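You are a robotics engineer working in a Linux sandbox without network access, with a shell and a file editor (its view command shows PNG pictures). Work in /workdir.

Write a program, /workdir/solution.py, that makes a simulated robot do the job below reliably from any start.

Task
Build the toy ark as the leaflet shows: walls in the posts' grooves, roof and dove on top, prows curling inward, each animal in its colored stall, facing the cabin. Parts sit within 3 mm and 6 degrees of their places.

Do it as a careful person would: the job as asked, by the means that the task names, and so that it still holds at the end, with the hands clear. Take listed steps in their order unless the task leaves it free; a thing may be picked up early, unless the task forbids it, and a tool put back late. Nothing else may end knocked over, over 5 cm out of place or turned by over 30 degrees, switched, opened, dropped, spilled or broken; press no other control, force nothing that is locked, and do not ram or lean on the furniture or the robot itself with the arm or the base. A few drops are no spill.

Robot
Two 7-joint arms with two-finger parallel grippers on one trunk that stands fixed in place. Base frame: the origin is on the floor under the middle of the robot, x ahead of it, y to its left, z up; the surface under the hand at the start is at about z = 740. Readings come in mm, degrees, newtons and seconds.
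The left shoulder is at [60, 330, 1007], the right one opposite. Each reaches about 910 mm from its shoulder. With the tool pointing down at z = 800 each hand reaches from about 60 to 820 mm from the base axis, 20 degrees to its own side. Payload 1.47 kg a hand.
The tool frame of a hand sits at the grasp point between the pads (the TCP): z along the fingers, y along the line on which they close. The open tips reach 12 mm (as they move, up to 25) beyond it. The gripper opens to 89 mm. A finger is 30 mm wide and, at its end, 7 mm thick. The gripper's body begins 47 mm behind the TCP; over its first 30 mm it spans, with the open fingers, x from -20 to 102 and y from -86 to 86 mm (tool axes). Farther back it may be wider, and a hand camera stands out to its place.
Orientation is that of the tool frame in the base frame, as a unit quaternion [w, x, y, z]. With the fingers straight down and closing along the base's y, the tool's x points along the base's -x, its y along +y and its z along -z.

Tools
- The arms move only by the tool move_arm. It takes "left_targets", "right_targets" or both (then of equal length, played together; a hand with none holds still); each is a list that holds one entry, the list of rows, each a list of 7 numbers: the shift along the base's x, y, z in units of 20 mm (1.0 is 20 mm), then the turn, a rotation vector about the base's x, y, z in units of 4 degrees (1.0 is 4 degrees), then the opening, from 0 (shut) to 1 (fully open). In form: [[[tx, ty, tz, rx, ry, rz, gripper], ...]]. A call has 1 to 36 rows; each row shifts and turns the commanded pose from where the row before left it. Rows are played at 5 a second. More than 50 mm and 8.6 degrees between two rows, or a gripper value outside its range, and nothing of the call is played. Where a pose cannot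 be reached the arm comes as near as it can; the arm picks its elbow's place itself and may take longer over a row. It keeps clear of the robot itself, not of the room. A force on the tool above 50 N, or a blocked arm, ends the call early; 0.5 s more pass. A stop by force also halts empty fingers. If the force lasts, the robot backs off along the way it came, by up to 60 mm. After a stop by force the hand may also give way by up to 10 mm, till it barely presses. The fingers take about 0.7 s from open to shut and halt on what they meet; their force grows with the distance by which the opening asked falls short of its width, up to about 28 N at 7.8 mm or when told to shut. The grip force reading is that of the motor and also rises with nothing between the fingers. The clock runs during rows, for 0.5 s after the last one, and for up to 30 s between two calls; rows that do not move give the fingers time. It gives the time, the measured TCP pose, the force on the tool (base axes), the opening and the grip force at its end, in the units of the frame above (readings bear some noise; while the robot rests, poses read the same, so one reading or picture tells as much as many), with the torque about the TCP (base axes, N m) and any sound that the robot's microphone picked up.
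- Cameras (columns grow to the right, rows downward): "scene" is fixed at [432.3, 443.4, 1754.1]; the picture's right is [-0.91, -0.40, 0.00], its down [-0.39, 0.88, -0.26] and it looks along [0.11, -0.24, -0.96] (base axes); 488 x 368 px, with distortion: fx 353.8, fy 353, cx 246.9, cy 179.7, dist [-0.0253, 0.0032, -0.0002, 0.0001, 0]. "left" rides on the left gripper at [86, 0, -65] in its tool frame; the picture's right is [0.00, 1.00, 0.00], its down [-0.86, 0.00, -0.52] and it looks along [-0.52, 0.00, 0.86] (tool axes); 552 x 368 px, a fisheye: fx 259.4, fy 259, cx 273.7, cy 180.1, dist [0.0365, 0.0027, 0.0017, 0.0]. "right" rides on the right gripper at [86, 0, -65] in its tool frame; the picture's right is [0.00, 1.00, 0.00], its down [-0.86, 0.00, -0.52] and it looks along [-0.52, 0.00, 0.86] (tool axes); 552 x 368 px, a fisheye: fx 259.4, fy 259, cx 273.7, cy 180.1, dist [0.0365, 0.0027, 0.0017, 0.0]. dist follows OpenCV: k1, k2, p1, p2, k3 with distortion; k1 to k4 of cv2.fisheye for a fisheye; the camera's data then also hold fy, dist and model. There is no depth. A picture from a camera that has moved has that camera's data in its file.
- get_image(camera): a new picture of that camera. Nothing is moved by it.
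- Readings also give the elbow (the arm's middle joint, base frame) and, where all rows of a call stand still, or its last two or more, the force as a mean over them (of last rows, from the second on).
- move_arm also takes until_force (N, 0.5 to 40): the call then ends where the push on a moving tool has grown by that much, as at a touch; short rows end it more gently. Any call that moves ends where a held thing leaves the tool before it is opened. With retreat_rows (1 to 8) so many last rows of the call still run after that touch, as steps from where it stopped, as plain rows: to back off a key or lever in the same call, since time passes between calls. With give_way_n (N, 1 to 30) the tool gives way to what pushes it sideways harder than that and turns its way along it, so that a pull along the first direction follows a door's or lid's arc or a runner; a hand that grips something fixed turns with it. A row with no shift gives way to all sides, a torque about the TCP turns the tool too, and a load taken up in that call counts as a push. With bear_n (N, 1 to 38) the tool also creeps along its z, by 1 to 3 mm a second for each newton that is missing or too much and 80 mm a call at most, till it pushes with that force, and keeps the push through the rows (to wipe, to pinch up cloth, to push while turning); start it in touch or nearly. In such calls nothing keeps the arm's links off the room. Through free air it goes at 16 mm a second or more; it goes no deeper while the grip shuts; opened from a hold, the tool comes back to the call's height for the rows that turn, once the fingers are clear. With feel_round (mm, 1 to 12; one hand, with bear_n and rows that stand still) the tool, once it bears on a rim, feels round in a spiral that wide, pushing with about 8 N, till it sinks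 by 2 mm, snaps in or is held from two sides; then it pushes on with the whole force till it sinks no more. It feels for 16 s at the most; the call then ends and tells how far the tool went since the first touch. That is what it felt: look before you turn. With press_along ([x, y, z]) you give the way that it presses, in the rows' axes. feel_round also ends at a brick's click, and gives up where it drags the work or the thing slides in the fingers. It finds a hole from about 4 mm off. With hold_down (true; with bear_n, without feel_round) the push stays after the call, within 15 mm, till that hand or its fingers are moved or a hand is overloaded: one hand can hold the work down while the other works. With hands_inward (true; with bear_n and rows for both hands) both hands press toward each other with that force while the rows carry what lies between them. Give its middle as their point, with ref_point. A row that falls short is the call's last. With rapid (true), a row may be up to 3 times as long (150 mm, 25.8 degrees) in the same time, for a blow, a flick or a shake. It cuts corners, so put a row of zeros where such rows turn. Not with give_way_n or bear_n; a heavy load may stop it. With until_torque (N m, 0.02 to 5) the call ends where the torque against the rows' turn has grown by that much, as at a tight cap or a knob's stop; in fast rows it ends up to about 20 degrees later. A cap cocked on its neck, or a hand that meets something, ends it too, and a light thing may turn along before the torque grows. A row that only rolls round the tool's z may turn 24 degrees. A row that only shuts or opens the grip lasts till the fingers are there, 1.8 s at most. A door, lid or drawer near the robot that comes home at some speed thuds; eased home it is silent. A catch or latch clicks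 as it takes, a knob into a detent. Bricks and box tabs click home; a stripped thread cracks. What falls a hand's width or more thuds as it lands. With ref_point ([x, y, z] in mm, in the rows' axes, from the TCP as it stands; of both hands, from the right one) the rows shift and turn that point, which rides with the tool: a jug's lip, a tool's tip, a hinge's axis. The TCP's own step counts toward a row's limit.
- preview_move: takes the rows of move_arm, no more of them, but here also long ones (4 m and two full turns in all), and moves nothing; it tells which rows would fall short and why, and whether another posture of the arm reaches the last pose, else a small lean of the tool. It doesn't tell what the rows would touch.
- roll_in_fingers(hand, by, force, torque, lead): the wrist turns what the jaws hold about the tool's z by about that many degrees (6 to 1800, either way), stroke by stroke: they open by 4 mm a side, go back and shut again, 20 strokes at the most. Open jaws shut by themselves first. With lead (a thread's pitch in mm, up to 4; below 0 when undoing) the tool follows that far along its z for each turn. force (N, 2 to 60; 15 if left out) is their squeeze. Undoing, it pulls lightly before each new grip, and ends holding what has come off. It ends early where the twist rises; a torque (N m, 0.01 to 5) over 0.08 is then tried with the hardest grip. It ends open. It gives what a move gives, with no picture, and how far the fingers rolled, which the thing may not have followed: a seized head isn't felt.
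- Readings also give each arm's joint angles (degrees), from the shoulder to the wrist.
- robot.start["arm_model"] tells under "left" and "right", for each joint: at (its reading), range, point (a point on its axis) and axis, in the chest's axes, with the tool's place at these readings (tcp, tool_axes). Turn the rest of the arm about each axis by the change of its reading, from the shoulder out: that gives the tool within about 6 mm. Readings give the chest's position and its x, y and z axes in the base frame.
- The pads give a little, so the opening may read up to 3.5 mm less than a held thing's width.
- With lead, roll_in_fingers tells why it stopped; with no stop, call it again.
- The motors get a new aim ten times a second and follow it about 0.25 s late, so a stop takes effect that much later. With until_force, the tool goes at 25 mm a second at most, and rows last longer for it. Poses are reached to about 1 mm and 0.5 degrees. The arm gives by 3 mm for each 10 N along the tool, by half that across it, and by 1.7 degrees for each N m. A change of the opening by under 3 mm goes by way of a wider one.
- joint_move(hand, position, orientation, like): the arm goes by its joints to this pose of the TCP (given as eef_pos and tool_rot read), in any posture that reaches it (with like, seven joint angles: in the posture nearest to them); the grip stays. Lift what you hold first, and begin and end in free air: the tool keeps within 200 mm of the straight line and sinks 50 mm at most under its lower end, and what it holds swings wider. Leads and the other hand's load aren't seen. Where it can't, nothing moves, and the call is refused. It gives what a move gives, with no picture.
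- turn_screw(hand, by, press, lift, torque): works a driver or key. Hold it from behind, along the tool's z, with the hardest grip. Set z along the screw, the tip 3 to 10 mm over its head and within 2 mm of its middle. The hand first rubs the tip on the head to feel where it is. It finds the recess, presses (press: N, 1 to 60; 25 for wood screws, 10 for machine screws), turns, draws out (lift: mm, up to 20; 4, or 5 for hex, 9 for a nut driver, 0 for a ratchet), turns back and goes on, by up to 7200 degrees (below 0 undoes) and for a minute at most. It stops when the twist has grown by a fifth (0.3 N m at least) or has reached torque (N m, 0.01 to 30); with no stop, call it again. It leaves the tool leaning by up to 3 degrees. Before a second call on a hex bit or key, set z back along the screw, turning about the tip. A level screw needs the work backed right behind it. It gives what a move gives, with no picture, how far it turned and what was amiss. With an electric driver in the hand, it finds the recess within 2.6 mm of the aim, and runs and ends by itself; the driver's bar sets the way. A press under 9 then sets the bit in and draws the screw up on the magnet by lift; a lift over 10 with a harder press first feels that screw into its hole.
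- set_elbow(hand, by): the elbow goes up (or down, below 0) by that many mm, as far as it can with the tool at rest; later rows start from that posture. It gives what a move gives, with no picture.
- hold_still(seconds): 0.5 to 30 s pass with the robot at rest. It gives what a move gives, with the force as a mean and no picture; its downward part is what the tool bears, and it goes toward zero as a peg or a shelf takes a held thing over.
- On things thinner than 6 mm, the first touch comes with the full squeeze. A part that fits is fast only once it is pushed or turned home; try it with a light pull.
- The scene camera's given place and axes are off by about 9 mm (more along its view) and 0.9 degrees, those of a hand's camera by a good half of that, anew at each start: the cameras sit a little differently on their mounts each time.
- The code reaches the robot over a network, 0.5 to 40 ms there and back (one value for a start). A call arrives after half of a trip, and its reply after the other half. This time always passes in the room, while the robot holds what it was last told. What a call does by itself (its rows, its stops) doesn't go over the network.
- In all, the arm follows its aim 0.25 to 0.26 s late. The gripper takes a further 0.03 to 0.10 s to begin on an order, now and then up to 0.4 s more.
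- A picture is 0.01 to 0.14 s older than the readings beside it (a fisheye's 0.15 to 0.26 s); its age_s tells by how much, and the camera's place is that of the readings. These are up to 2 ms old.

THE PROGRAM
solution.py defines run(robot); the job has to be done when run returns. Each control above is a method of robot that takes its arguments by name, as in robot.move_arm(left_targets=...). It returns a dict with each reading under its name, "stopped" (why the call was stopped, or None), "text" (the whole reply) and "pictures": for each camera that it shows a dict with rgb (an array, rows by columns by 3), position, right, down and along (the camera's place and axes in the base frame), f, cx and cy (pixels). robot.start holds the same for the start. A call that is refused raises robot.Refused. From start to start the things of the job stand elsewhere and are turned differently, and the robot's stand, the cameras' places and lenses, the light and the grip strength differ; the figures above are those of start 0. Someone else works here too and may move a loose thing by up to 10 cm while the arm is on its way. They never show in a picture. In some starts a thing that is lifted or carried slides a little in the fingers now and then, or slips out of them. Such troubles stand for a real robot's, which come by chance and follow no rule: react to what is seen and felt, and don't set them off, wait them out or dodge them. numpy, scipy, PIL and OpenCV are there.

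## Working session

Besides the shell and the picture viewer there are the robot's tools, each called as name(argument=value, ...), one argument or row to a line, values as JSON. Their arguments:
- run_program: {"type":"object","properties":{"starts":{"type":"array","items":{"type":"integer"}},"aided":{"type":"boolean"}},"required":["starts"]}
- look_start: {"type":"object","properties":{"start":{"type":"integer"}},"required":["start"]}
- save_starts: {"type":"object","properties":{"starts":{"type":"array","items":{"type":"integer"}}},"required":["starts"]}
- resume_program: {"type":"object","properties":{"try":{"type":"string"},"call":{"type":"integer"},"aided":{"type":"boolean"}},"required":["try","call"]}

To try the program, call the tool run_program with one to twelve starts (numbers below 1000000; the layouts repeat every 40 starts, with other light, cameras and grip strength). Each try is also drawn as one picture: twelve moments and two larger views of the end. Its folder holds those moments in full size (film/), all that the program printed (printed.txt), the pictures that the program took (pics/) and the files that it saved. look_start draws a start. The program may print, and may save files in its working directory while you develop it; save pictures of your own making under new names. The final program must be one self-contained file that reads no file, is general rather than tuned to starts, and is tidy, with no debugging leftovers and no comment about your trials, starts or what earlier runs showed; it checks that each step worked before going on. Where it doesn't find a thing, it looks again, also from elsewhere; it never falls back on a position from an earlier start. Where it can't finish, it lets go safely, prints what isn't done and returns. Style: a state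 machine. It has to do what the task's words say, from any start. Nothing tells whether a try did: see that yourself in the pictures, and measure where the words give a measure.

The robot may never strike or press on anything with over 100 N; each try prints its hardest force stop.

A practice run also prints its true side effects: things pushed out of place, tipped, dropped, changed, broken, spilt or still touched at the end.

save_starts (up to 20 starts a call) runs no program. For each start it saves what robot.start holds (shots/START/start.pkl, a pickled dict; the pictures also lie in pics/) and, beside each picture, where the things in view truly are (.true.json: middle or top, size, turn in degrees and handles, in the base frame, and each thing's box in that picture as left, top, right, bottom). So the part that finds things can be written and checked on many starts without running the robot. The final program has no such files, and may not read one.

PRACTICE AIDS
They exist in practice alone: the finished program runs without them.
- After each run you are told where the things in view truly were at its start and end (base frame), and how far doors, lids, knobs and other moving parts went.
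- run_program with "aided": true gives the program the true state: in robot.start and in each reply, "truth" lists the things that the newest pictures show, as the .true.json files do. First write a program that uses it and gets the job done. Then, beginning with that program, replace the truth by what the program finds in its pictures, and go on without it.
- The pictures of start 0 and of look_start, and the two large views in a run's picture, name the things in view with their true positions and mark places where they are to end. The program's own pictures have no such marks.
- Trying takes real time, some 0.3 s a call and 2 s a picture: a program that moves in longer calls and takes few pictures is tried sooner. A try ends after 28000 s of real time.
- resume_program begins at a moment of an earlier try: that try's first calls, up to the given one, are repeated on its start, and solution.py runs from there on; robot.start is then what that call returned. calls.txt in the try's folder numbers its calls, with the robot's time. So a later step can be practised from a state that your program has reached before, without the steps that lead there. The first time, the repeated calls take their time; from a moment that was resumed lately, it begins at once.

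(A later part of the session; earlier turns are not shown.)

```bash
cd /workdir; ls; wc -l src/*.py dev/*.py tools/* 2>/dev/null; cat src/a_geometry.py src/b_models.py
```

```text
dev
pics
runs
shots
solution.py
src
start0
tools
view
   239 src/a_geometry.py
   133 src/b_models.py
   327 src/c_vision.py
   203 src/d_scene.py
   143 src/e_arm.py
   234 src/f_plan.py
    59 dev/ba.py
    33 dev/base.py
    39 dev/cam.py
    63 dev/dry.py
    11 dev/e1.py
    46 dev/e10.py
    22 dev/e11.py
    20 dev/e2.py
     9 dev/e3.py
    54 dev/e4.py
    14 dev/e5.py
    48 dev/e6.py
    51 dev/e7.py
    37 dev/e8.py
    34 dev/e9.py
   108 dev/h.py
    54 dev/kin.py
   126 dev/lib.py
    13 dev/side.py
    12 tools/layouts.py
    15 tools/mont.py
    11 tools/topdown.py
     6 tools/up.py
  2164 total
import itertools
from functools import cached_property, lru_cache
from typing import NamedTuple

import cv2
import numpy as np
from scipy.spatial import ConvexHull, cKDTree
from scipy.spatial.transform import Rotation

X, Y, Z = np.eye(3)


# ------------------------------------------------------------------ poses and solids

def shift(*step):
    pose = np.eye(4)
    pose[:3, 3] = np.hstack(step)
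    return pose


def turn(axis, degrees=1.0):
    pose = np.eye(4)
    pose[:3, :3] = cv2.Rodrigues(np.radians(degrees) * np.asarray(axis, float))[0]
    return pose


def flat(x, y, z, yaw):
    return shift(x, y, z) @ turn(Z, yaw)


def inverse(pose):
    return np.linalg.inv(pose)


def carry(pose, points):
    return np.asarray(points, float) @ pose[:3, :3].T + pose[:3, 3]


def heading(direction):
    return np.degrees(np.arctan2(direction[1], direction[0]))


def twist(start, end):
    """Rotation vector, in degrees and base axes, from one pose to another."""
    return Rotation.from_matrix(end[:3, :3] @ start[:3, :3].T).as_rotvec(degrees=True)


def dot(first, second):
    return np.einsum("...i,...i", first, second)


def length(vectors):
    return np.sqrt(dot(vectors, vectors))


def unit(vectors):
    return vectors / (length(vectors)[..., None] + 1e-12)


def oblong(x, y, long, wide):
    return [(x + a * long / 2, y + b * wide / 2) for a, b in ((-1, -1), (1, -1), (1, 1), (-1, 1))]


def circle(x, y, radius, corners=12):
    angles = np.arange(corners) * 2 * np.pi / corners
    return np.c_[x + radius * np.cos(angles), y + radius * np.sin(angles)]


class Prism:
    """A polygon, with holes if any, drawn out along one axis and painted in one colour."""

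    def __init__(self, paint, axis, low, high, outline, holes=()):
        self.paint, self.low, self.high = paint, low, high
        self.axes = {"x": np.array([Y, Z, X]), "y": np.array([X, Z, Y]), "z": np.eye(3)}[axis]
        loops = []
        for index, loop in enumerate([outline, *holes]):
            loop = np.array(loop, float)
            anticlockwise = cv2.contourArea(loop.astype("f4"), oriented=True) > 0
            loops.append(loop if anticlockwise == (index == 0) else loop[::-1])
        self.corners = np.vstack(loops)
        self.sides = np.vstack([np.roll(loop, -1, 0) - loop for loop in loops])
        self.before = np.vstack([loop - np.roll(loop, 1, 0) for loop in loops])
        self.normals = unit(self.sides)[:, ::-1] * [1, -1]
        self.shares = self.sides / dot(self.sides, self.sides)[:, None]
        self.bounds = np.array([[*self.corners.min(0), low], [*self.corners.max(0), high]])
        self.is_box = len(self.corners) == 4 and not self.sides.prod(1).any()

    def covers(self, points):
        across, up = points[:, 0] - self.corners[:, :1], points[:, 1] - self.corners[:, 1:]
        run, rise = self.sides.T[..., None]
        return np.logical_xor.reduce(((up < 0) != (up < rise)) & ((across * rise < up * run) == (rise > 0)))

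    def distance(self, points):
        """Signed distance of points from the surface, below zero inside."""
        points = points @ self.axes.T
        offset = points[:, None, :2] - self.corners
        along = np.clip(dot(offset, self.shares), 0, 1)
        rim = length(offset - along[..., None] * self.sides).min(1) * np.where(self.covers(points), -1, 1)
        cap = np.maximum(self.low - points[:, 2], points[:, 2] - self.high)
        return np.hypot(np.maximum(rim, 0), np.maximum(cap, 0)) + np.minimum(np.maximum(rim, cap), 0)

    def range(self, eye, rays):
        """How far each ray goes before it meets the prism."""
        found, eye, rays = np.full(len(rays), np.inf), self.axes @ eye, self.axes @ rays.T + 1e-9
        first, second = (self.bounds - eye)[..., None] / rays
        enter, leave = np.minimum(first, second).max(0), np.maximum(first, second).min(0)
        near = np.flatnonzero((enter <= leave) & (leave > 0))
        if self.is_box or not len(near):
            found[near] = enter[near]
            return found
        rays, offset = rays[:, near], eye[:2] - self.corners
        height = dot(offset, self.normals)
        front = height > 0
        reach = -height[front, None] / (self.normals[front] @ rays[:2])
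        along = dot(offset, self.shares)[front, None] + reach * (self.shares[front] @ rays[:2])
        level = eye[2] + reach * rays[2]
        met = (reach > 0) & (along >= 0) & (along <= 1) & (level >= self.low) & (level <= self.high)
        found[near] = np.where(met, reach, np.inf).min(0, initial=np.inf)
        if not self.low <= eye[2] <= self.high:
            reach = (min(max(eye[2], self.low), self.high) - eye[2]) / rays[2]
            met = (reach > 0) & self.covers(eye + (reach * rays).T)
            found[near[met]] = reach[met]
        return found

    def edges(self, step):
        """Rows of point, direction and the normals of both faces, along all outward edges."""
        def spread(size):
            count = max(1, int(size / step + 0.43))
            return (np.arange(count) + 0.5) / count

        rows = []
        for corner, side, before, normal in zip(self.corners, self.sides, self.before, self.normals):
            for part, (level, cap) in itertools.product(spread(length(side)), ((self.low, -Z), (self.high, Z))):
                rows.append([[*corner + part * side, level], [*unit(side), 0], [*normal, 0], cap])
            if unit(before) @ normal > 0.55:
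                for part in spread(self.high - self.low):
                    level = self.low + part * (self.high - self.low)
                    rows.append([[*corner, level], Z, [*normal, 0], [*unit(before)[::-1] * [1, -1], 0]])
        return np.array(rows) @ self.axes

    def skin(self, step):
        """Rows of point and normal, spread over all faces."""
        def spread(low, high):
            count = max(1, round((high - low) / step))
            return low + (np.arange(count) + 0.5) * (high - low) / count

        grid = np.array(list(itertools.product(spread(*self.bounds[:, 0]), spread(*self.bounds[:, 1]))))
        rows = [[[*point, level], cap] for point in grid[self.covers(grid)]
                for level, cap in ((self.low, -Z), (self.high, Z))]
        for corner, side, normal in zip(self.corners, self.sides, self.normals):
            rows += [[[*corner + along * unit(side), level], [*normal, 0]]
                     for along in spread(0, length(side)) for level in spread(self.low, self.high)]
        return np.array(rows) @ self.axes


def block(paint, x, y, z):
    return Prism(paint, "z", *z, oblong(np.mean(x), np.mean(y), x[1] - x[0], y[1] - y[0]))


class Solid:
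    """Prisms that move as one."""

    def __init__(self, prisms):
        self.prisms = prisms
        self.corners = np.vstack([np.c_[prism.corners, np.full(len(prism.corners), level)] @ prism.axes
                                  for prism in prisms for level in (prism.low, prism.high)])
        self.bounds = np.array([self.corners.min(0), self.corners.max(0)])
        self.middle = self.bounds.mean(0)
        self.radius = length(self.bounds[1] - self.middle)

    def distance(self, points, limit=1e3):
        """Signed distance of points from the solid, no greater than the limit."""
        found = np.full(len(points), float(limit))
        for prism in self.prisms:
            low, high = prism.bounds @ prism.axes
            near = ((points > low - limit) & (points < high + limit)).all(1)
            if near.any():
                found[near] = np.minimum(found[near], prism.distance(points[near]))
        return found

    def cast(self, pose, eye, rays):
        """How far rays from the eye go before they meet the solid at this pose."""
        ranges, offset = np.full(len(rays), np.inf), carry(pose, self.middle) - eye
        near = np.flatnonzero(offset @ offset - (rays @ offset) ** 2 < self.radius ** 2)
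        if len(near):
            eye, rays = (eye - pose[:3, 3]) @ pose[:3, :3], rays[near] @ pose[:3, :3]
            ranges[near] = np.min([prism.range(eye, rays) for prism in self.prisms], 0)
        return ranges


class Model(Solid):
    """A solid with the sample points by which it is recognised, measured and avoided."""

    def __init__(self, name, prisms, step, turns=((180,),)):
        super().__init__(prisms)
        self.name, self.turns = name, turns
        edges = np.vstack([prism.edges(step) for prism in prisms])
        self.edges = edges[self.distance(edges[:, 0] + 0.1 * (edges[:, 2] + edges[:, 3]), 1) > 0]
        skins = [prism.skin(1.6 * step) for prism in prisms]
        paints = np.concatenate([[prism.paint] * len(skin) for prism, skin in zip(prisms, skins)])
        skin = np.vstack(skins)
        bare = self.distance(skin[:, 0] + 0.02 * skin[:, 1], 1) > 0
        self.skin, self.skin_paints = skin[bare], paints[bare]
        self.cloud = np.vstack([self.edges[:, 0], self.skin[:, 0]])
        self.paint = np.bincount(self.skin_paints).argmax()

    @cached_property
    def probes(self):
        """A few skin samples with their paints, and weights by which small patches of paint count too."""
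        chosen, weights = [], []
        for paint in np.unique(self.skin_paints):
            index = np.flatnonzero(self.skin_paints == paint)
            share = np.sqrt(len(index) / len(self.skin))
            index = np.random.default_rng(0).permutation(index)[:int(8 + 110 * share ** 2)]
            chosen += list(index)
            weights += [share / len(index)] * len(index)
        return self.skin[chosen], self.skin_paints[chosen], np.array(weights)

    @cached_property
    def mass_centre(self):
        grid = np.stack(np.meshgrid(*(np.linspace(*ends, 21)[1::2] for ends in self.bounds.T)), -1).reshape(-1, 3)
        return grid[self.distance(grid, 1) < 0].mean(0)

    @cached_property
    def rests(self):
        """The poses in which it can stay on a level surface, its middle above the origin; upright first."""
        planes, downs = ConvexHull(self.corners).equations, [-Z]
        for plane in planes[np.argsort(-planes @ [*self.mass_centre, 1])]:
            foot = self.mass_centre - plane[:3] * (plane @ [*self.mass_centre, 1])
            steady = (planes @ [*foot, 1]).max() < 0.01 and plane[2] < 0.99
            if steady and max(plane[:3] @ down for down in downs) < 0.98:
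                downs.append(plane[:3])
        rests = []
        for down in downs:
            axis = np.cross(down, -Z) if abs(down[2]) < 0.9999 else Y
            rest = turn(unit(axis), np.degrees(np.arccos(-down[2])))
            rests.append(shift(-carry(rest, self.middle)[:2], -carry(rest, self.corners)[:, 2].min()) @ rest)
        return rests


# ------------------------------------------------------------------ the toy

TABLE, WOOD, BROWN, CREAM, RED, ORANGE, YELLOW, GREY, WHITE, GREEN, BLUE, BLACK = range(12)

DECK, CABIN, RIDGE = 54.0, 72.0, 50.0
STALL_DEPTH, POST_DEPTH, PROW_DEPTH, PLUG_DEPTH, PEG_DEPTH = 6.5, 14.0, 14.0, 10.0, 14.0
POST_SOCKETS = [(55, 36, 0), (-55, 36, 90), (-55, -36, 180), (55, -36, -90)]
STALLS = {"elephant": (96, GREY), "giraffe": (-96, YELLOW), "lion": (144, ORANGE), "sheep": (-144, WHITE)}
STALL_ROW, PROW_END = 21.0, 182.0
RACK_SLOTS = [(-57, 62), (-19, 100), (19, 62), (57, 100)]
HOLDER_SLOTS = [(-58, 16), (0, 9.5), (58, 16)]
SLOT_FLOOR, SLOT_DEPTH = 6.0, 14.0


def decal(paint, thickness, outline):
    return Prism(paint, "y", -thickness / 2 - 0.05, thickness / 2 + 0.05, outline)


def hull_model(beam=(72, 71.5, 70.2, 68, 64.6, 58.9, 51, 40.1, 25.8, 7.7), stall=(41.2, 17.2), socket=(21, 15)):
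    half = np.c_[[0, 30, 60, 80, 100, 120, 140, 160, 180, 200], beam]
    half = np.vstack([half[:0:-1] * [-1, 1], half])
    outline = np.vstack([half, half[::-1] * [1, -1]])
    floors = [(paint, STALL_DEPTH, oblong(x, y, *stall))
              for x, paint in STALLS.values() for y in (-STALL_ROW, STALL_ROW)]
    floors += [(BROWN, POST_DEPTH, oblong(x, y, socket[0], socket[0])) for x, y, _ in POST_SOCKETS]
    floors += [(BROWN, PROW_DEPTH, oblong(x, 0, socket[1], socket[1])) for x in (-PROW_END, PROW_END)]
    prisms = [Prism(WOOD, "z", 0, DECK, outline, [hole for _, _, hole in floors])]
    prisms += [Prism(paint, "z", 0, DECK - depth, hole) for paint, depth, hole in floors]
    model = Model("hull", prisms, 5)
    model.edges = model.edges[model.edges[:, 0, 2] > DECK - STALL_DEPTH - 0.1]
    upward = model.skin[:, 1, 2] > 0.5
    model.skin, model.skin_paints = model.skin[upward], model.skin_paints[upward]
    return model


def post_model(groove=7.2, depth=5, foot=14):
    g, d = groove / 2, depth - 10
    notched = [(10, 10), (-10, 10), (-10, g), (d, g), (d, -g), (-10, -g), (-10, -10),
               (-g, -10), (-g, d), (g, d), (g, -10), (10, -10)]
    return Model("post", [block(BROWN, (-10, 10), (-10, 10), (0, foot)), Prism(BROWN, "z", foot, 86, notched)], 3,
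                 ((30, -30), (90, 180, 270)))


def wall_model(name, long, paint, pictures):
    prisms = [block(CREAM, (-long / 2, long / 2), (-3, 3), (0, 71))]
    return Model(name, prisms + [decal(paint, 6, outline) for outline in pictures], 4, ())


def animal_model(name, outline, spots=()):
    prisms = [block(GREEN, (-20, 20), (-8, 8), (0, 8)), Prism(STALLS[name][1], "y", -7, 7, outline)]
    return Model(name, prisms + [decal(BROWN, 14, spot) for spot in spots], 2.5)


def roof_model(ridge=138, long=138, eave=(52, 10, 13), shoulder=35, plug=(44, 31), hole=8.5):
    wide, under, over = eave
    section = [(-wide, under), (wide, under), (wide, over), (8, shoulder), (-8, shoulder), (-wide, over)]
    return Model("roof", [Prism(RED, "x", -long / 2, long / 2, section),
                          Prism(BROWN, "z", shoulder, 50, oblong(0, 0, ridge, 16), [oblong(0, 0, hole, hole)]),
                          block(WOOD, (-plug[0], plug[0]), (-plug[1], plug[1]), (0, under))], 4, ())


def stand_model(name, long, wide, slots, boards=()):
    plate = Prism(WOOD, "z", 0, SLOT_FLOOR + SLOT_DEPTH, oblong(0, 0, long, wide), [oblong(*slot) for slot in slots])
    return Model(name, [plate] + [Prism(CREAM, "z", SLOT_FLOOR, 77, oblong(*board)) for board in boards], 5)


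def leaflet_model():
    """The leaning sheet; the bare table before it is part of what it is known by."""
    model = Model("leaflet", [Prism(WHITE, "y", -208, 208, [(0, 0), (4, 0), (142, 268), (138, 268)])], 8)
    sheet = model.skin[(model.skin[:, 1, 0] < 0) & (model.skin[:, 0, 2] < 70)]
    apron = np.array([[(x, y, 0), Z] for x in (-8, -20) for y in range(-200, 201, 20)] +
                     [[(x, y, 0), Z] for x in (2, 10, 18) for y in (-235, -220, 220, 235)])
    model.skin, model.skin_paints = np.vstack([sheet, apron]), np.repeat([WHITE, TABLE], [len(sheet), len(apron)])
    return model


GIRAFFE = [(-17, 8), (-11.5, 8), (-10.2, 27), (0, 27), (2, 8), (7.2, 8), (8, 36), (13, 65), (21, 63.5), (22, 67.5),
           (14.5, 74), (13.5, 80), (11, 80), (10.3, 74), (7.3, 72), (-1.3, 43), (-14.5, 39), (-17.5, 35)]
LION = [(-19, 8), (-13.4, 8), (-12, 17.5), (1, 17.5), (1.5, 8), (8.4, 8), (9, 20), (14.2, 23), (16, 27), (21, 29),
        (21.3, 33.5), (18.3, 38), (14.2, 43), (5.7, 44.5), (0, 40), (-1.5, 33), (-17.2, 32), (-19.7, 27)]
ELEPHANT = [(-19.7, 8), (-11, 8), (-10.5, 18), (-3, 18), (-2.5, 8), (6.3, 8), (6.5, 28), (12, 30), (14.7, 27),
            (16.7, 14), (20.7, 14.5), (22, 30), (20, 42.5), (13, 48), (-1, 45), (-12, 45.5), (-18, 40), (-20.3, 32)]
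SHEEP = [(-14, 8), (-9, 8), (-8.7, 16), (2.7, 16), (3, 8), (8, 8), (8.7, 18), (11.4, 24), (18.5, 24.5), (21.4, 29),
         (17.4, 36.5), (10.4, 38), (7, 35), (-3.6, 36.5), (-13.6, 34.5), (-18.7, 28.5), (-17, 20), (-14, 18)]
DOVE = [(-4, 22), (5, 22), (11, 27), (13, 33), (18, 35), (14, 36.5), (10, 40), (5, 38.5), (3, 35), (-1, 46),
        (-10, 50), (-8, 34.5), (-19.5, 35.5), (-16.5, 27.5)]
PROW = [(-7, 0), (7, 0), (7, 16), (8.3, 28), (13.6, 43.5), (14.4, 58), (9.6, 66.5), (1, 68.7), (-5.6, 64.5),
        (-6, 57), (0, 54.5), (1, 45), (-4.2, 29), (-7, 16)]
DOOR = [(-14, 1), (14, 1), *circle(0, 39, 14)[:7]]

MODELS = {model.name: model for model in (
    hull_model(), leaflet_model(), post_model(), roof_model(),
    wall_model("door wall", 98, GREEN, [DOOR]),
    wall_model("window wall", 98, BLUE, [circle(-20, 48, 9), circle(20, 48, 9)]),
    wall_model("end wall", 60, BLUE, [circle(0, 48, 9)]),
    animal_model("giraffe", GIRAFFE), animal_model("lion", LION, [circle(7.5, 32.5, 9)]),
    animal_model("elephant", ELEPHANT), animal_model("sheep", SHEEP),
    Model("dove", [Prism(WHITE, "y", -6, 6, DOVE), Prism(BROWN, "z", 0, 22, circle(0, 0, 3.7))], 2.5),
    Model("prow", [Prism(BROWN, "y", -7, 7, PROW)], 2.5),
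    stand_model("rack", 125, 143, [(0, y, long, 7.5) for y, long in RACK_SLOTS]),
    stand_model("full rack", 125, 143, [], [(0, y, long - 2, 6) for y, long in RACK_SLOTS]),
    stand_model("holder", 160, 40, [(x, 0, wide, wide) for x, wide in HOLDER_SLOTS]))}


# ------------------------------------------------------------------ the hand

FULL_OPENING = 89.0
NOMINAL_MOUNT = shift(86, 0, -65)
NOMINAL_MOUNT[:3, :3] = np.array([[0, 1, 0], [-0.8558, 0, -0.5174], [-0.5174, 0, 0.8558]]).T


def fingertip(width):
    """How far the fingertips stand beyond the TCP at this opening."""
    return float(np.interp(width, [0, 13, 27, 45, 67, 89], [24.4, 25.1, 25.1, 23.6, 19.6, 12.4]))


@lru_cache(None)
def hand_solid(width, with_camera=True):
    """Fingers, linkage, body and wrist in the tool frame."""
    pad, tip = width / 2, fingertip(width)
    elbow_y, elbow_z = np.interp(width, [13, 44, 89], [60, 73, 86]), np.interp(width, [13, 44, 89], [-37, -44, -60])
    prisms = [block(BLACK, (-28, 37), (-56, 56), (-100, -45)), block(BLACK, (-46, 46), (-56, 56), (-290, -100))]
    link = np.array([(pad + 3, tip - 40), (pad + 18, tip - 40), (elbow_y, elbow_z), (elbow_y, -85), (12, -85), (12, -47)])
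    for side in (-1, 1):
        prisms += [block(BLACK, (-15.5, 15.5), sorted(side * np.array([pad, pad + 7.5])), (tip - 42, tip)),
                   block(BLACK, (-10, 10), sorted(side * np.array([pad + 7.5, pad + 13])), (tip - 42, tip - 9)),
                   Prism(BLACK, "x", -16, 16, link * [side, 1])]
    if with_camera:
        prisms += [block(BLACK, (-61, -28), (-22, 22), (-124, -80)), block(BLACK, (70, 116), (-23, 23), (-102, -53)),
                   block(BLACK, (36, 75), (-14, 14), (-130, -80))]
    return Solid(prisms)
```

```bash
cd /workdir; cat src/c_vision.py
```

```text
# ------------------------------------------------------------------ pictures

# Each paint beside the table's, in log colour: red against green, blue against both, the slant and the two
# spreads of its cloud, and its darkest and brightest shade.
PAINTS = np.array([
    (-0.005, 0.005, 0.0, 0.018, 0.028, -0.8, 0.3),
    (0.255, -0.32, -0.43, 0.02, 0.055, -0.9, 0.35),
    (0.40, -0.45, -0.5, 0.06, 0.14, -2.0, -0.2),
    (0.168, -0.213, -0.46, 0.02, 0.07, -1.0, 0.45),
    (0.89, -0.41, -0.9, 0.08, 0.09, -1.3, -0.1),
    (0.66, -0.98, -0.32, 0.05, 0.18, -1.2, -0.05),
    (0.28, -1.14, -0.08, 0.04, 0.22, -1.2, 0.1),
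    (0.026, 0.125, 0.0, 0.024, 0.035, -1.05, 0.15),
    (0.09, 0.015, 0.0, 0.022, 0.045, -0.6, 0.55),
    (-0.22, -0.305, 0.35, 0.06, 0.09, -1.9, -0.45),
    (-0.33, 0.5, -1.07, 0.05, 0.16, -1.2, -0.3)])
TINTS = np.array([(1, -1, 0), (-0.5, -0.5, 1), (1 / 3, 1 / 3, 1 / 3)], "f4")


class Camera:
    """A hand camera's mount, and how it renders the toy's paints."""

    def __init__(self):
        self.mount = NOMINAL_MOUNT
        self.evidence = None

    def learn_colours(self, samples):
        """From pixels that are mostly table, rate every colour for each paint: 1 is it, -1 is the table."""
        logs = np.log(samples + 8.0)
        tints = logs @ TINTS.T
        unclipped = tints[samples.max(1) <= max(248, np.percentile(samples.max(1), 5)), :2]
        tint = np.percentile(unclipped, [25, 60], axis=0).diagonal()
        for radius in (0.1, 0.05, 0.03):
            near = length(unclipped - tint) < radius
            tint = np.median(unclipped[near], 0) if near.any() else tint
        table = np.linalg.solve(TINTS, [*tint, 0])
        table += np.median(logs[(length(tints[:, :2] - tint) < 0.06) | (samples.min(1) > 215), 2]) - table[2]
        colours = np.indices((64, 64, 64), "f4").reshape(3, -1).T * 4 + 1.5
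        logs, clipped = (np.log(colours + 8) - table).astype("f4"), colours > 248
        grain = 1.6 / (colours.mean(1) + 8)
        likeness = []
        for red, blue, slant, narrow, wide, darkest, brightest in PAINTS.astype("f4"):
            paint = np.linalg.solve(TINTS, [red, blue, 0]).astype("f4")
            shade = (((logs - paint) * ~clipped).sum(1) + 0.01 * brightest) / ((~clipped).sum(1) + 0.01)
            a, b, shade = TINTS @ np.where(clipped, np.maximum(logs, paint + shade[:, None]), logs).T
            far = (a - red - slant * (b - blue)) ** 2 / (narrow ** 2 + grain ** 2)
            far += (b - blue) ** 2 / (wide ** 2 + grain ** 2) + ((shade - shade.clip(darkest, brightest)) / 0.12) ** 2
            likeness.append(1 / (1 + (far / 6) ** 2))
        self.evidence = np.array([like - likeness[TABLE] for like in likeness], "f2")
        self.evidence[TABLE] = likeness[TABLE] - np.max(likeness[1:], 0) * ~clipped.any(1)


# How free a thing is, in mm along and in degrees about the base's axes.
ON_LEVEL, IN_SLOT, ADRIFT = (4, 4, 0.01, 0.01, 0.01, 6), (1, 1, 0.2, 2, 2, 1), (3, 3, 2, 5, 5, 5)


class Thing:
    def __init__(self, name, pose=None, play=ON_LEVEL):
        self.name, self.model, self.pose, self.play = name, MODELS[name], pose, play
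        self.seat = None

    @property
    def middle(self):
        return carry(self.pose, self.model.middle)


class View:
    """A picture from a hand's fisheye camera, with the place that it was taken from."""

    def __init__(self, picture, tool, width, camera):
        self.rgb = np.ascontiguousarray(picture["rgb"], "u1")
        self.focal = np.array([picture["f"], picture["fy"]])
        self.centre = np.array([picture["cx"], picture["cy"]])
        self.lens = np.r_[picture["dist"][3::-1], 1]
        self.size = np.array(self.rgb.shape[1::-1])
        self.tool, self.hand, self.camera = tool, hand_solid(round(width), False), camera

    @property
    def pose(self):
        return self.tool @ self.camera.mount

    @property
    def eye(self):
        return self.pose[:3, 3]

    def project(self, points):
        pose = self.pose
        local = (points - pose[:3, 3]) @ pose[:3, :3]
        radius = np.hypot(local[..., 0], local[..., 1]) + 1e-9
        angle = np.arctan2(radius, local[..., 2])
        bent = angle * np.polyval(self.lens, angle * angle)
        return local[..., :2] * (bent / radius)[..., None] * self.focal + self.centre

    def inside(self, pixels):
        framed = np.abs(pixels - self.size / 2) < self.size / 2 - 4
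        return framed[..., 0] & framed[..., 1] & (length(pixels - self.centre) < 280)

    def shows(self, points, things, slack=1.0):
        """Which points lie in the picture with neither the hand nor one of the things before them."""
        seen, eye = self.inside(self.project(points)), self.eye
        rays, ranges = unit(points[seen] - eye), self.hand.cast(self.tool, eye, unit(points[seen] - eye))
        for thing in things:
            ranges = np.minimum(ranges, thing.model.cast(thing.pose, eye, rays))
        seen[seen] = ranges >= length(points[seen] - eye) - slack
        return seen

    @cached_property
    def codes(self):
        return (cv2.GaussianBlur(self.rgb, (3, 3), 0.5) // 4).astype("i4") @ np.array([4096, 64, 1], "i4")

    def evidence(self, pixels, paints):
        column, row = np.moveaxis(np.clip(pixels + 0.5, 0, self.size - 1).astype(int), -1, 0)
        return self.camera.evidence[paints, self.codes[row, column]].astype("f4")

    def colours(self, pixels):
        pixels = pixels.astype("f4")
        return cv2.remap(self.rgb, pixels[..., 0], pixels[..., 1], cv2.INTER_CUBIC).astype("f4")


def match_edges(view, thing, others, span):
    """Look for the thing's edges within span pixels of where its pose puts them.

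    Gives rows of point, normal, offset along the normal in mm and pixels per mm, the index of each
    row's edge sample, and the number of edges that ought to show.
    """
    model, pose, eye = thing.model, thing.pose, view.eye
    points = carry(pose, model.edges[:, 0])
    along, first, second = (model.edges[:, 1:] @ pose[:3, :3].T).transpose(1, 0, 2)
    rays = unit(points - eye)
    facing = np.minimum(dot(first, rays), dot(second, rays)) < -0.05
    index = np.flatnonzero(facing & (np.abs(dot(along, rays)) < 0.97))
    index = index[view.shows(points[index], [thing, *others], 0.6)]
    if not len(index):
        return np.zeros((0, 8)), index, 0
    points, normals = points[index], unit(np.cross(along[index], rays[index]))
    pixels = view.project(points)
    across = view.project(points + normals) - pixels
    scale = length(across)
    steps = np.arange(-span - 1.5, span + 1.6, 0.5)
    lines = pixels[:, None] + steps[:, None] * unit(across)[:, None]
    profile = view.colours(lines)
    slope = length(profile[:, 2:] - profile[:, :-2])
    left, peak, right = slope[:, 1:-3], slope[:, 2:-2], slope[:, 3:-1]
    merit = np.minimum(peak, 40) * ((peak >= left) & (peak > right) & (peak > 5)) / (1 + (steps[3:-3] / span) ** 2)
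    rows, best = np.arange(len(index)), merit.argmax(1)
    left, peak, right = left[rows, best], peak[rows, best], right[rows, best]
    offset = steps[3:-3][best] + 0.25 * (left - right) / (left - 2 * peak + right - 1e-6)
    found = merit[rows, best] > 0
    return np.c_[points, normals, offset / scale, scale][found], index[found], len(index)


def solve(jacobian, offsets, spread, drift, noise):
    """Robust linear least squares in pixels, with a prior of the given spread about zero drift."""
    step = np.zeros(len(spread))
    for softness in (3, 2, 1.4, 1, 1):
        weights = 1 / (1 + ((offsets - jacobian @ step) / (softness * noise)) ** 2) ** 2
        weighted = jacobian.T * weights / (2 * noise) ** 2
        information = weighted @ jacobian + np.diag(1 / spread ** 2)
        step = np.linalg.solve(information, weighted @ offsets - drift / spread ** 2)
    return step


def levers(matches, frame):
    """Pixels that each matched edge moves per mm along, and per degree about, the frame's axes."""
    points, normals = matches[:, :3] - frame[:3, 3], matches[:, 3:6]
    return np.c_[normals @ frame[:3, :3], np.radians(np.cross(points, normals)) @ frame[:3, :3]] * matches[:, 7:]


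def nudge(step):
    return shift(step[:3]) @ turn(step[3:])


FINE, COARSE = (4, 2.5, 1.5, 1.5), (10, 8, 6, 4, 2.5, 1.5, 1.5)


def refine(thing, views, others, spread, frame=None, spans=FINE):
    """Fit the thing's pose to its edges; spread says how free it is along and about the frame's axes.

    Gives the share of its edges that were found, and their number.
    """
    frame = shift(thing.pose[:3, 3]) if frame is None else frame
    spread, drift = np.array(spread, float), np.zeros(6)
    for span in spans:
        found = [match_edges(view, thing, others, span) for view in views]
        matches = np.vstack([rows for rows, _, _ in found])
        jacobian, offsets = levers(matches, frame), matches[:, 6] * matches[:, 7]
        step = solve(jacobian, offsets, spread, drift, 0.4 * span)
        thing.pose = frame @ nudge(step) @ inverse(frame) @ thing.pose
        drift += step
    expected = max(sum(count for _, _, count in found), 1)
    return (np.abs(offsets - jacobian @ step) < 0.7).sum() / expected, expected


def calibrate(hull, views, others, spans):
    """Fit the hull's pose and the mounts of the hand cameras together to the edges of the deck."""
    cameras = list({id(view.camera): view.camera for view in views}.values())
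    spread = np.r_[20, 20, 3, 0.02, 0.02, 5, np.tile([8, 8, 12, 1, 1, 1], len(cameras))]
    drift = np.zeros(len(spread))
    for span in spans:
        frame, jacobians, offsets, expected = shift(hull.pose[:3, 3]), [], [], 0
        for view in views:
            matches, _, count = match_edges(view, hull, others, span)
            jacobian = np.zeros((len(matches), len(spread)))
            column = 6 + 6 * cameras.index(view.camera)
            jacobian[:, :6], jacobian[:, column:column + 6] = levers(matches, frame), -levers(matches, view.pose)
            jacobians.append(jacobian)
            offsets.append(matches[:, 6] * matches[:, 7])
            expected += count
        jacobian, offsets = np.vstack(jacobians), np.concatenate(offsets)
        step = solve(jacobian, offsets, spread, drift, 0.4 * span)
        hull.pose = frame @ nudge(step[:6]) @ inverse(frame) @ hull.pose
        for camera, change in zip(cameras, step[6:].reshape(-1, 6)):
            camera.mount = camera.mount @ nudge(change)
        drift += step
    return (np.abs(offsets - jacobian @ step) < 0.7).sum() / max(expected, 1)


def support(model, poses, views):
    """For each pose, how far the pictures show the model's paints where it puts them (1) or bare table (-1)."""
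    probes, paints, weights = model.probes
    points = probes[:, 0] @ poses[:, :3, :3].transpose(0, 2, 1) + poses[:, None, :3, 3]
    normals = probes[:, 1] @ poses[:, :3, :3].transpose(0, 2, 1)
    total, mass = np.zeros(len(poses)), np.full(len(poses), 1e-6)
    for view in views:
        pixels = view.project(points)
        weight = np.maximum(dot(normals, unit(view.eye - points)), 0) * weights * view.inside(pixels)
        total += (weight * view.evidence(pixels, paints)).sum(1)
        mass += weight.sum(1)
    return total / mass


def likeness(thing, views, others):
    """How far the views show the thing's paints on it and not around it, and the share of it that they show."""
    model, (probes, paints, weights) = thing.model, thing.model.probes
    points, normals = carry(thing.pose, probes[:, 0]), probes[:, 1] @ thing.pose[:3, :3].T
    halo = carry(thing.pose, model.edges[::3, 0] + 3 * unit(model.edges[::3, 2] + model.edges[::3, 3]))
    total, mass, whole, spill = 0.0, 1e-6, 1e-6, [0.0]
    for view in views:
        weight = np.maximum(dot(normals, unit(view.eye - points)), 0) * weights
        seen = weight > 0
        seen[seen] = view.shows(points[seen], [thing, *others])
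        total += weight[seen] @ view.evidence(view.project(points[seen]), paints[seen])
        mass, whole = mass + weight[seen].sum(), whole + weight.sum()
        bare = view.shows(halo, [thing, *others], -np.inf)
        spill.extend(view.evidence(view.project(halo[bare]), model.paint).clip(0))
    return total / mass - np.mean(spill), mass / whole


def moved(pose, pivot, steps):
    """The pose after each step of x, y and yaw about an upright through the pivot."""
    steps = np.array(steps, float)
    moves = np.tile(np.eye(4), (len(steps), 1, 1))
    moves[:, :3, :3] = Rotation.from_euler("z", steps[:, 2:], degrees=True).as_matrix()
    moves[:, :3, 3] = pivot - moves[:, :3, :3] @ pivot + steps * [1, 1, 0]
    return moves @ pose


def climb(model, pose, views, stride, swing, rounds=5):
    """Slide and turn a pose on its level towards the best support."""
    pattern = np.array(list(itertools.product((0, -1, 1), repeat=3))) * [stride, stride, swing]
    for _ in range(rounds):
        poses = moved(pose, carry(pose, model.middle), pattern)
        scores = support(model, poses, views)
        pose, pattern = poses[scores.argmax()], pattern * 0.65
    return scores.max(), pose


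def guesses(model, rests, seed, views):
    """Likely poses of the model resting about the seed, as pairs of support and pose, the best first."""
    stride, found = model.radius / 7, []
    for rest in rests:
        for quarter in range(0, 360, 90):
            steps = itertools.product((-stride, 0, stride), (-stride, 0, stride), range(quarter, quarter + 90, 15))
            poses = moved(shift(seed) @ rest, seed, list(steps))
            scores = support(model, poses, views)
            found.append((scores.max(), poses[scores.argmax()]))
    found.sort(key=lambda guess: -guess[0])
    found = [climb(model, pose, views, 0.6 * stride, 7) for score, pose in found[:2 + 2 * len(rests)]
             if score > max(found[0][0] - 0.2, 0.05)]
    found.sort(key=lambda guess: -guess[0])
    return [guess for guess in found[:1 + len(rests) // 2] if guess[0] > found[0][0] - 0.1]


def best_views(views, middle, radius, others, count):
    """The nearest views that show most of a ball about the middle."""
    points = middle + np.array([(0, 0, 0), (1, 0, 0), (-1, 0, 0), (0, 1, 0), (0, -1, 0), (0, 0, 0.5)]) * radius / 2
    rated = [(view.shows(points, others, radius / 2).mean(), view) for view in views]
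    rated = [(length(view.eye - middle) / seen ** 2, view) for seen, view in rated if seen > 0.45]
    return [view for _, view in sorted(rated, key=lambda pair: pair[0])[:count]]


class Layer:
    """A level grid over the work area, and where each picture shows its cells clear of all known things."""

    STEP, CORNER, SHAPE = 5.0, np.array([380.0, -560.0]), (128, 240)

    def __init__(self, views, height, known):
        cells = self.cells()
        self.points, self.seen = np.c_[cells, np.full(len(cells), height)], []
        for view in views:
            index = np.flatnonzero(length(self.points - view.eye) < 560)
            index = index[view.shows(self.points[index], known, -np.inf)]
            weights = (250 / length(self.points[index] - view.eye)) ** 2
            self.seen.append((view, index, view.project(self.points[index]), weights))

    @classmethod
    def cells(cls):
        return np.indices(cls.SHAPE).reshape(2, -1).T * cls.STEP + cls.CORNER

    def average(self, reading):
        total, mass = np.zeros(len(self.points)), np.full(len(self.points), 0.15)
        for view, index, pixels, weights in self.seen:
            total[index] += weights * reading(view, pixels)
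            mass[index] += weights
        return (total / mass).reshape(self.SHAPE)

    def evidence(self, paint):
        return self.average(lambda view, pixels: view.evidence(pixels, paint))

    def peaks(self, paint, size, allowed):
        """The allowed cells where the paint makes a blob of about this size, the clearest first."""
        evidence = self.evidence(paint).clip(-0.3)
        near, around = (cv2.GaussianBlur(evidence, (0, 0), size * share / self.STEP) for share in (0.2, 0.7))
        score = near - around.clip(0)
        index = np.flatnonzero((score >= cv2.dilate(score, np.ones((5, 5)))) & (score > 0.03) & allowed)
        return self.points[index[np.argsort(-score.flat[index])]]
```

```bash
cd /workdir; cat src/d_scene.py
```

```text
# ------------------------------------------------------------------ what stands where

STOCK = {"post": 4, "door wall": 1, "window wall": 1, "end wall": 2, "elephant": 2, "giraffe": 2, "lion": 2,
         "sheep": 2, "prow": 2, "roof": 1, "dove": 1}
WALLS = ("door wall", "window wall", "end wall")
CONVINCING = 1.0
HOVER = 65.0


class Job(NamedTuple):
    """A part's seat on the hull (the dove's: on the roof), how deep it goes in, and what must be there before."""
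    name: str
    x: float
    y: float
    yaw: float
    rim: float
    depth: float
    needs: tuple = ()


JOBS = [*(Job("post", x, y, yaw, DECK, POST_DEPTH) for x, y, yaw in POST_SOCKETS),
        *(Job(name, x, y, yaw, DECK + CABIN, CABIN, ("post",)) for name, x, y, yaw in (
            ("window wall", 0, 36, 0), ("door wall", 0, -36, 0), ("end wall", 55, 0, 90), ("end wall", -55, 0, 90))),
        *(Job(name, x, y, 180 if x > 0 else 0, DECK, STALL_DEPTH)
          for name, (x, _) in STALLS.items() for y in (STALL_ROW, -STALL_ROW)),
        Job("prow", PROW_END, 0, 0, DECK, PROW_DEPTH), Job("prow", -PROW_END, 0, 180, DECK, PROW_DEPTH),
        Job("roof", 0, 0, 0, DECK + CABIN, PLUG_DEPTH, ("post", *WALLS)),
        Job("dove", 0, 0, 0, RIDGE, PEG_DEPTH, ("roof",))]


class Place(NamedTuple):
    """A pose for a part, in the frame of the thing that takes it this deep (None: on the table)."""
    offset: np.ndarray
    anchor: Thing = None
    depth: float = 0.0
    cost: float = 0.0

    @property
    def pose(self):
        return self.anchor.pose @ self.offset if self.anchor else self.offset

    @property
    def rise(self):
        return max(HOVER, self.depth + 20)


def separation(first, second):
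    """The least distance between two things, seen from above."""
    first, second = (carry(thing.pose, thing.model.cloud)[:, :2] for thing in (first, second))
    return cKDTree(second).query(first)[0].min()


class Scene:
    def __init__(self):
        self.hull, self.leaflet, self.rack, self.holder = map(Thing, ("hull", "leaflet", "full rack", "holder"))
        self.parts = [Thing(name) for name, count in STOCK.items() for _ in range(count)]
        self.things = [self.hull, self.leaflet, self.rack, self.holder] + self.parts
        self.table = 740.0
        self.tabletop, self.bare = np.ones(Layer.SHAPE, bool), np.zeros(Layer.SHAPE)

    def known(self, *but):
        return [thing for thing in self.things if thing.pose is not None and thing not in but]

    def missing(self, things=None):
        return [thing for thing in things or self.things if thing.pose is None]

    def loose(self, *but):
        return [part for part in self.parts if part.pose is not None and part.seat is None and part not in but]

    def seats(self, job):
        """The job's place; for a part that is the same from both sides, also turned round."""
        anchor = next(part for part in self.parts if part.name == "roof") if job.name == "dove" else self.hull
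        back = 180 if job.name == "dove" and anchor.pose[:3, 0] @ self.hull.pose[:3, 0] < 0 else 0
        return [Place(flat(job.x, job.y, job.rim - job.depth, job.yaw + back + yaw), anchor, job.depth)
                for yaw in ((0, 180) if job.name in (*WALLS, "roof") else (0,))]

    def neighbours(self, thing, point):
        """The other loose parts about a point, the nearest first."""
        near = [(length((part.middle - point)[:2]), part) for part in self.loose(thing) if part.name not in WALLS]
        return [part for distance, part in sorted(near, key=lambda pair: pair[0]) if distance < 110]

    def free_spots(self, part, radius, reserved):
        """Well spread spots of bare table before the hull, with the room to spare around a part of this radius."""
        cells = Layer.cells()
        taken = np.vstack([carry(thing.pose, thing.model.cloud) for thing in [*self.known(part), *reserved]])
        room = np.minimum(cKDTree(taken[:, :2]).query(cells)[0], self.bare.ravel() + 15) - radius
        usable = (room > 0) & (self.bare.ravel() > radius + 5) & (cells[:, 0] < self.hull.pose[0, 3] - 30)
        usable &= length(cells - part.middle[:2]) > 40
        spots = []
        while usable.any() and len(spots) < 16:
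            best = np.argmax(np.where(usable, np.minimum(room, 50) - np.abs(cells[:, 1]) / 15, -np.inf))
            spots.append((cells[best], room[best]))
            usable &= length(cells - cells[best]) > 55
        return spots

    def slots(self, name):
        """Where the rack or the holder can take such a part."""
        if name in WALLS and self.rack.pose is not None:
            return [(self.rack, self.rack.pose @ shift(0, y, SLOT_FLOOR)) for y, long in RACK_SLOTS
                    if (long < 80) == (name == "end wall")]
        if name in ("prow", "dove") and self.holder.pose is not None:
            return [(self.holder, self.holder.pose @ flat(x, 0, SLOT_FLOOR, yaw)) for x, wide in HOLDER_SLOTS
                    for yaw in (0, 90, 180, 270) if (wide > 12) == (name == "prow")]
        return []

    def clashes(self, trial, *but):
        """Whether the trial would share its room with a known thing."""
        points = carry(trial.pose, 0.8 * trial.model.cloud[::3] + 0.2 * trial.model.middle)
        return any((other.model.distance(carry(inverse(other.pose), points), 1) < -1).mean() > 0.3 or
                   length(other.middle - trial.middle) < 12 for other in self.known(*but)
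                   if length(other.middle - trial.middle) < other.model.radius + trial.model.radius)

    def judge(self, name, pose, views, others, spread, turning=True):
        """Fit a pose, and those turned from it that look alike, to the edges; gives the best one's merit and thing."""
        model, rated = MODELS[name], []
        for turns in [(0,), *(model.turns if turning else ())]:
            for yaw in turns:
                trial = Thing(name, pose @ flat(*model.middle, yaw) @ shift(-model.middle), spread)
                share, count = refine(trial, views, others, spread, spans=COARSE if model.radius > 80 else FINE)
                rated.append((share, count, likeness(trial, views, others)[0], trial))
            share, _, paint, best = max(rated, key=lambda r: (r[0] - 0.5) * r[1] / rated[0][1] + r[2])
            pose = best.pose
            if share + paint < CONVINCING - 0.45:
                break
        return share + paint, best

    def adopt(self, rated, least):
        """Give the best of the rated poses to the things that are missing; says whether any was taken."""
        before = len(self.missing())
        for merit, trial in sorted(rated, key=lambda pair: -pair[0]):
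            wanted = [thing for thing in self.missing() if thing.name == trial.name]
            if merit > least and wanted and not self.clashes(trial):
                wanted[0].pose, wanted[0].play, wanted[0].merit = trial.pose, trial.play, merit
        return len(self.missing()) < before

    def candidates(self, things, views, floor, height, fallen, allowed):
        """Rated poses of the missing ones among the things, from blobs of their paint at a height above the floor."""
        names, rated = [thing.name for thing in self.missing(things)], []
        layer = Layer(views, floor + height, self.known()) if names else None
        for name in sorted(set(names)):
            model = MODELS[name]
            for seed in layer.peaks(model.paint, model.radius, allowed)[:names.count(name) + 3]:
                near = best_views(views, seed, model.radius, self.known(), 5)
                rests = model.rests[1:] if fallen else model.rests[:1]
                found = guesses(model, rests, seed - Z * height, near) if near else []
                rated += [self.judge(name, pose, near, self.known(), ON_LEVEL, not fallen or name == "post")
                          for score, pose in found if score > 0.2 and not self.clashes(Thing(name, pose))]
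        return rated

    def search(self, things, views, height, least=CONVINCING):
        """Look for things that stand on the table."""
        while self.adopt(self.candidates(things, views, self.table, height, False, self.tabletop), least):
            pass

    def search_slots(self, views):
        """Look for missing parts in the rack and the holder."""
        rated = []
        for name in sorted({part.name for part in self.missing(self.parts)}):
            for _, pose in self.slots(name):
                near = best_views(views, carry(pose, MODELS[name].middle), 20, self.known(), 6)
                if near and not self.clashes(Thing(name, pose)):
                    rated.append(self.judge(name, pose, near, self.known(), IN_SLOT, False))
        return self.adopt(rated, CONVINCING - 0.2)

    def search_parts(self, views, allowed=True):
        """Look for the missing parts in the slots, standing on the table and lying on it."""
        while self.search_slots(views):
            pass
        allowed, standing = allowed & self.tabletop, [part for part in self.parts if part.name not in WALLS]
        while self.missing(self.parts):
            rated = self.candidates(standing, views, self.table, 28, False, allowed)
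            if not self.adopt(rated, CONVINCING + 0.2):
                if not self.adopt(rated + self.candidates(self.parts, views, self.table, 8, True, allowed), CONVINCING):
                    break

    def search_fixtures(self, views):
        """With the hull found: the table's extent, the leaflet behind the hull, the rack and the holder."""
        bare = cv2.morphologyEx((Layer(views, self.table, []).evidence(TABLE) > 0.45).astype("u1"),
                                cv2.MORPH_OPEN, np.ones((5, 5)))
        if bare.any():
            left, top, wide, high = cv2.boundingRect(bare)
            self.tabletop[:] = False
            self.tabletop[max(top - 2, 0):, max(left - 2, 0):left + wide + 2] = True
        if self.leaflet.pose is None:
            model, start = self.leaflet.model, shift(self.hull.pose[:2, 3], self.table)
            steps = itertools.product(range(60, 300, 20), range(-240, 241, 40), (-12, 0, 12))
            poses = moved(start, start[:3, 3], list(steps))
            near = best_views(views, start[:3, 3] + 160 * X, 150, [], 6)
            score, pose = climb(model, poses[support(model, poses, near).argmax()], near, 22, 6, 8)
            if score > 0.3:
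                self.leaflet.pose, self.leaflet.merit = pose, score
        self.search([self.rack], views, 45, 0.7)
        self.search([self.holder], views, 20, 0.7)
        if self.rack.pose is not None:
            self.rack.model = MODELS["rack"]

    def map_table(self, views):
        """For each cell of the table, how far it is to the table's edge or to something unknown."""
        layer = Layer(views, self.table, self.known())
        clutter = layer.average(lambda view, pixels: 1 - view.evidence(pixels, TABLE).clip(0)) > 0.65
        clutter = cv2.morphologyEx(clutter.astype("u1"), cv2.MORPH_OPEN, np.ones((5, 5))) | ~self.tabletop
        self.bare = Layer.STEP * cv2.distanceTransform(np.pad(1 - clutter, 1), cv2.DIST_L2, 5)[1:-1, 1:-1]
```

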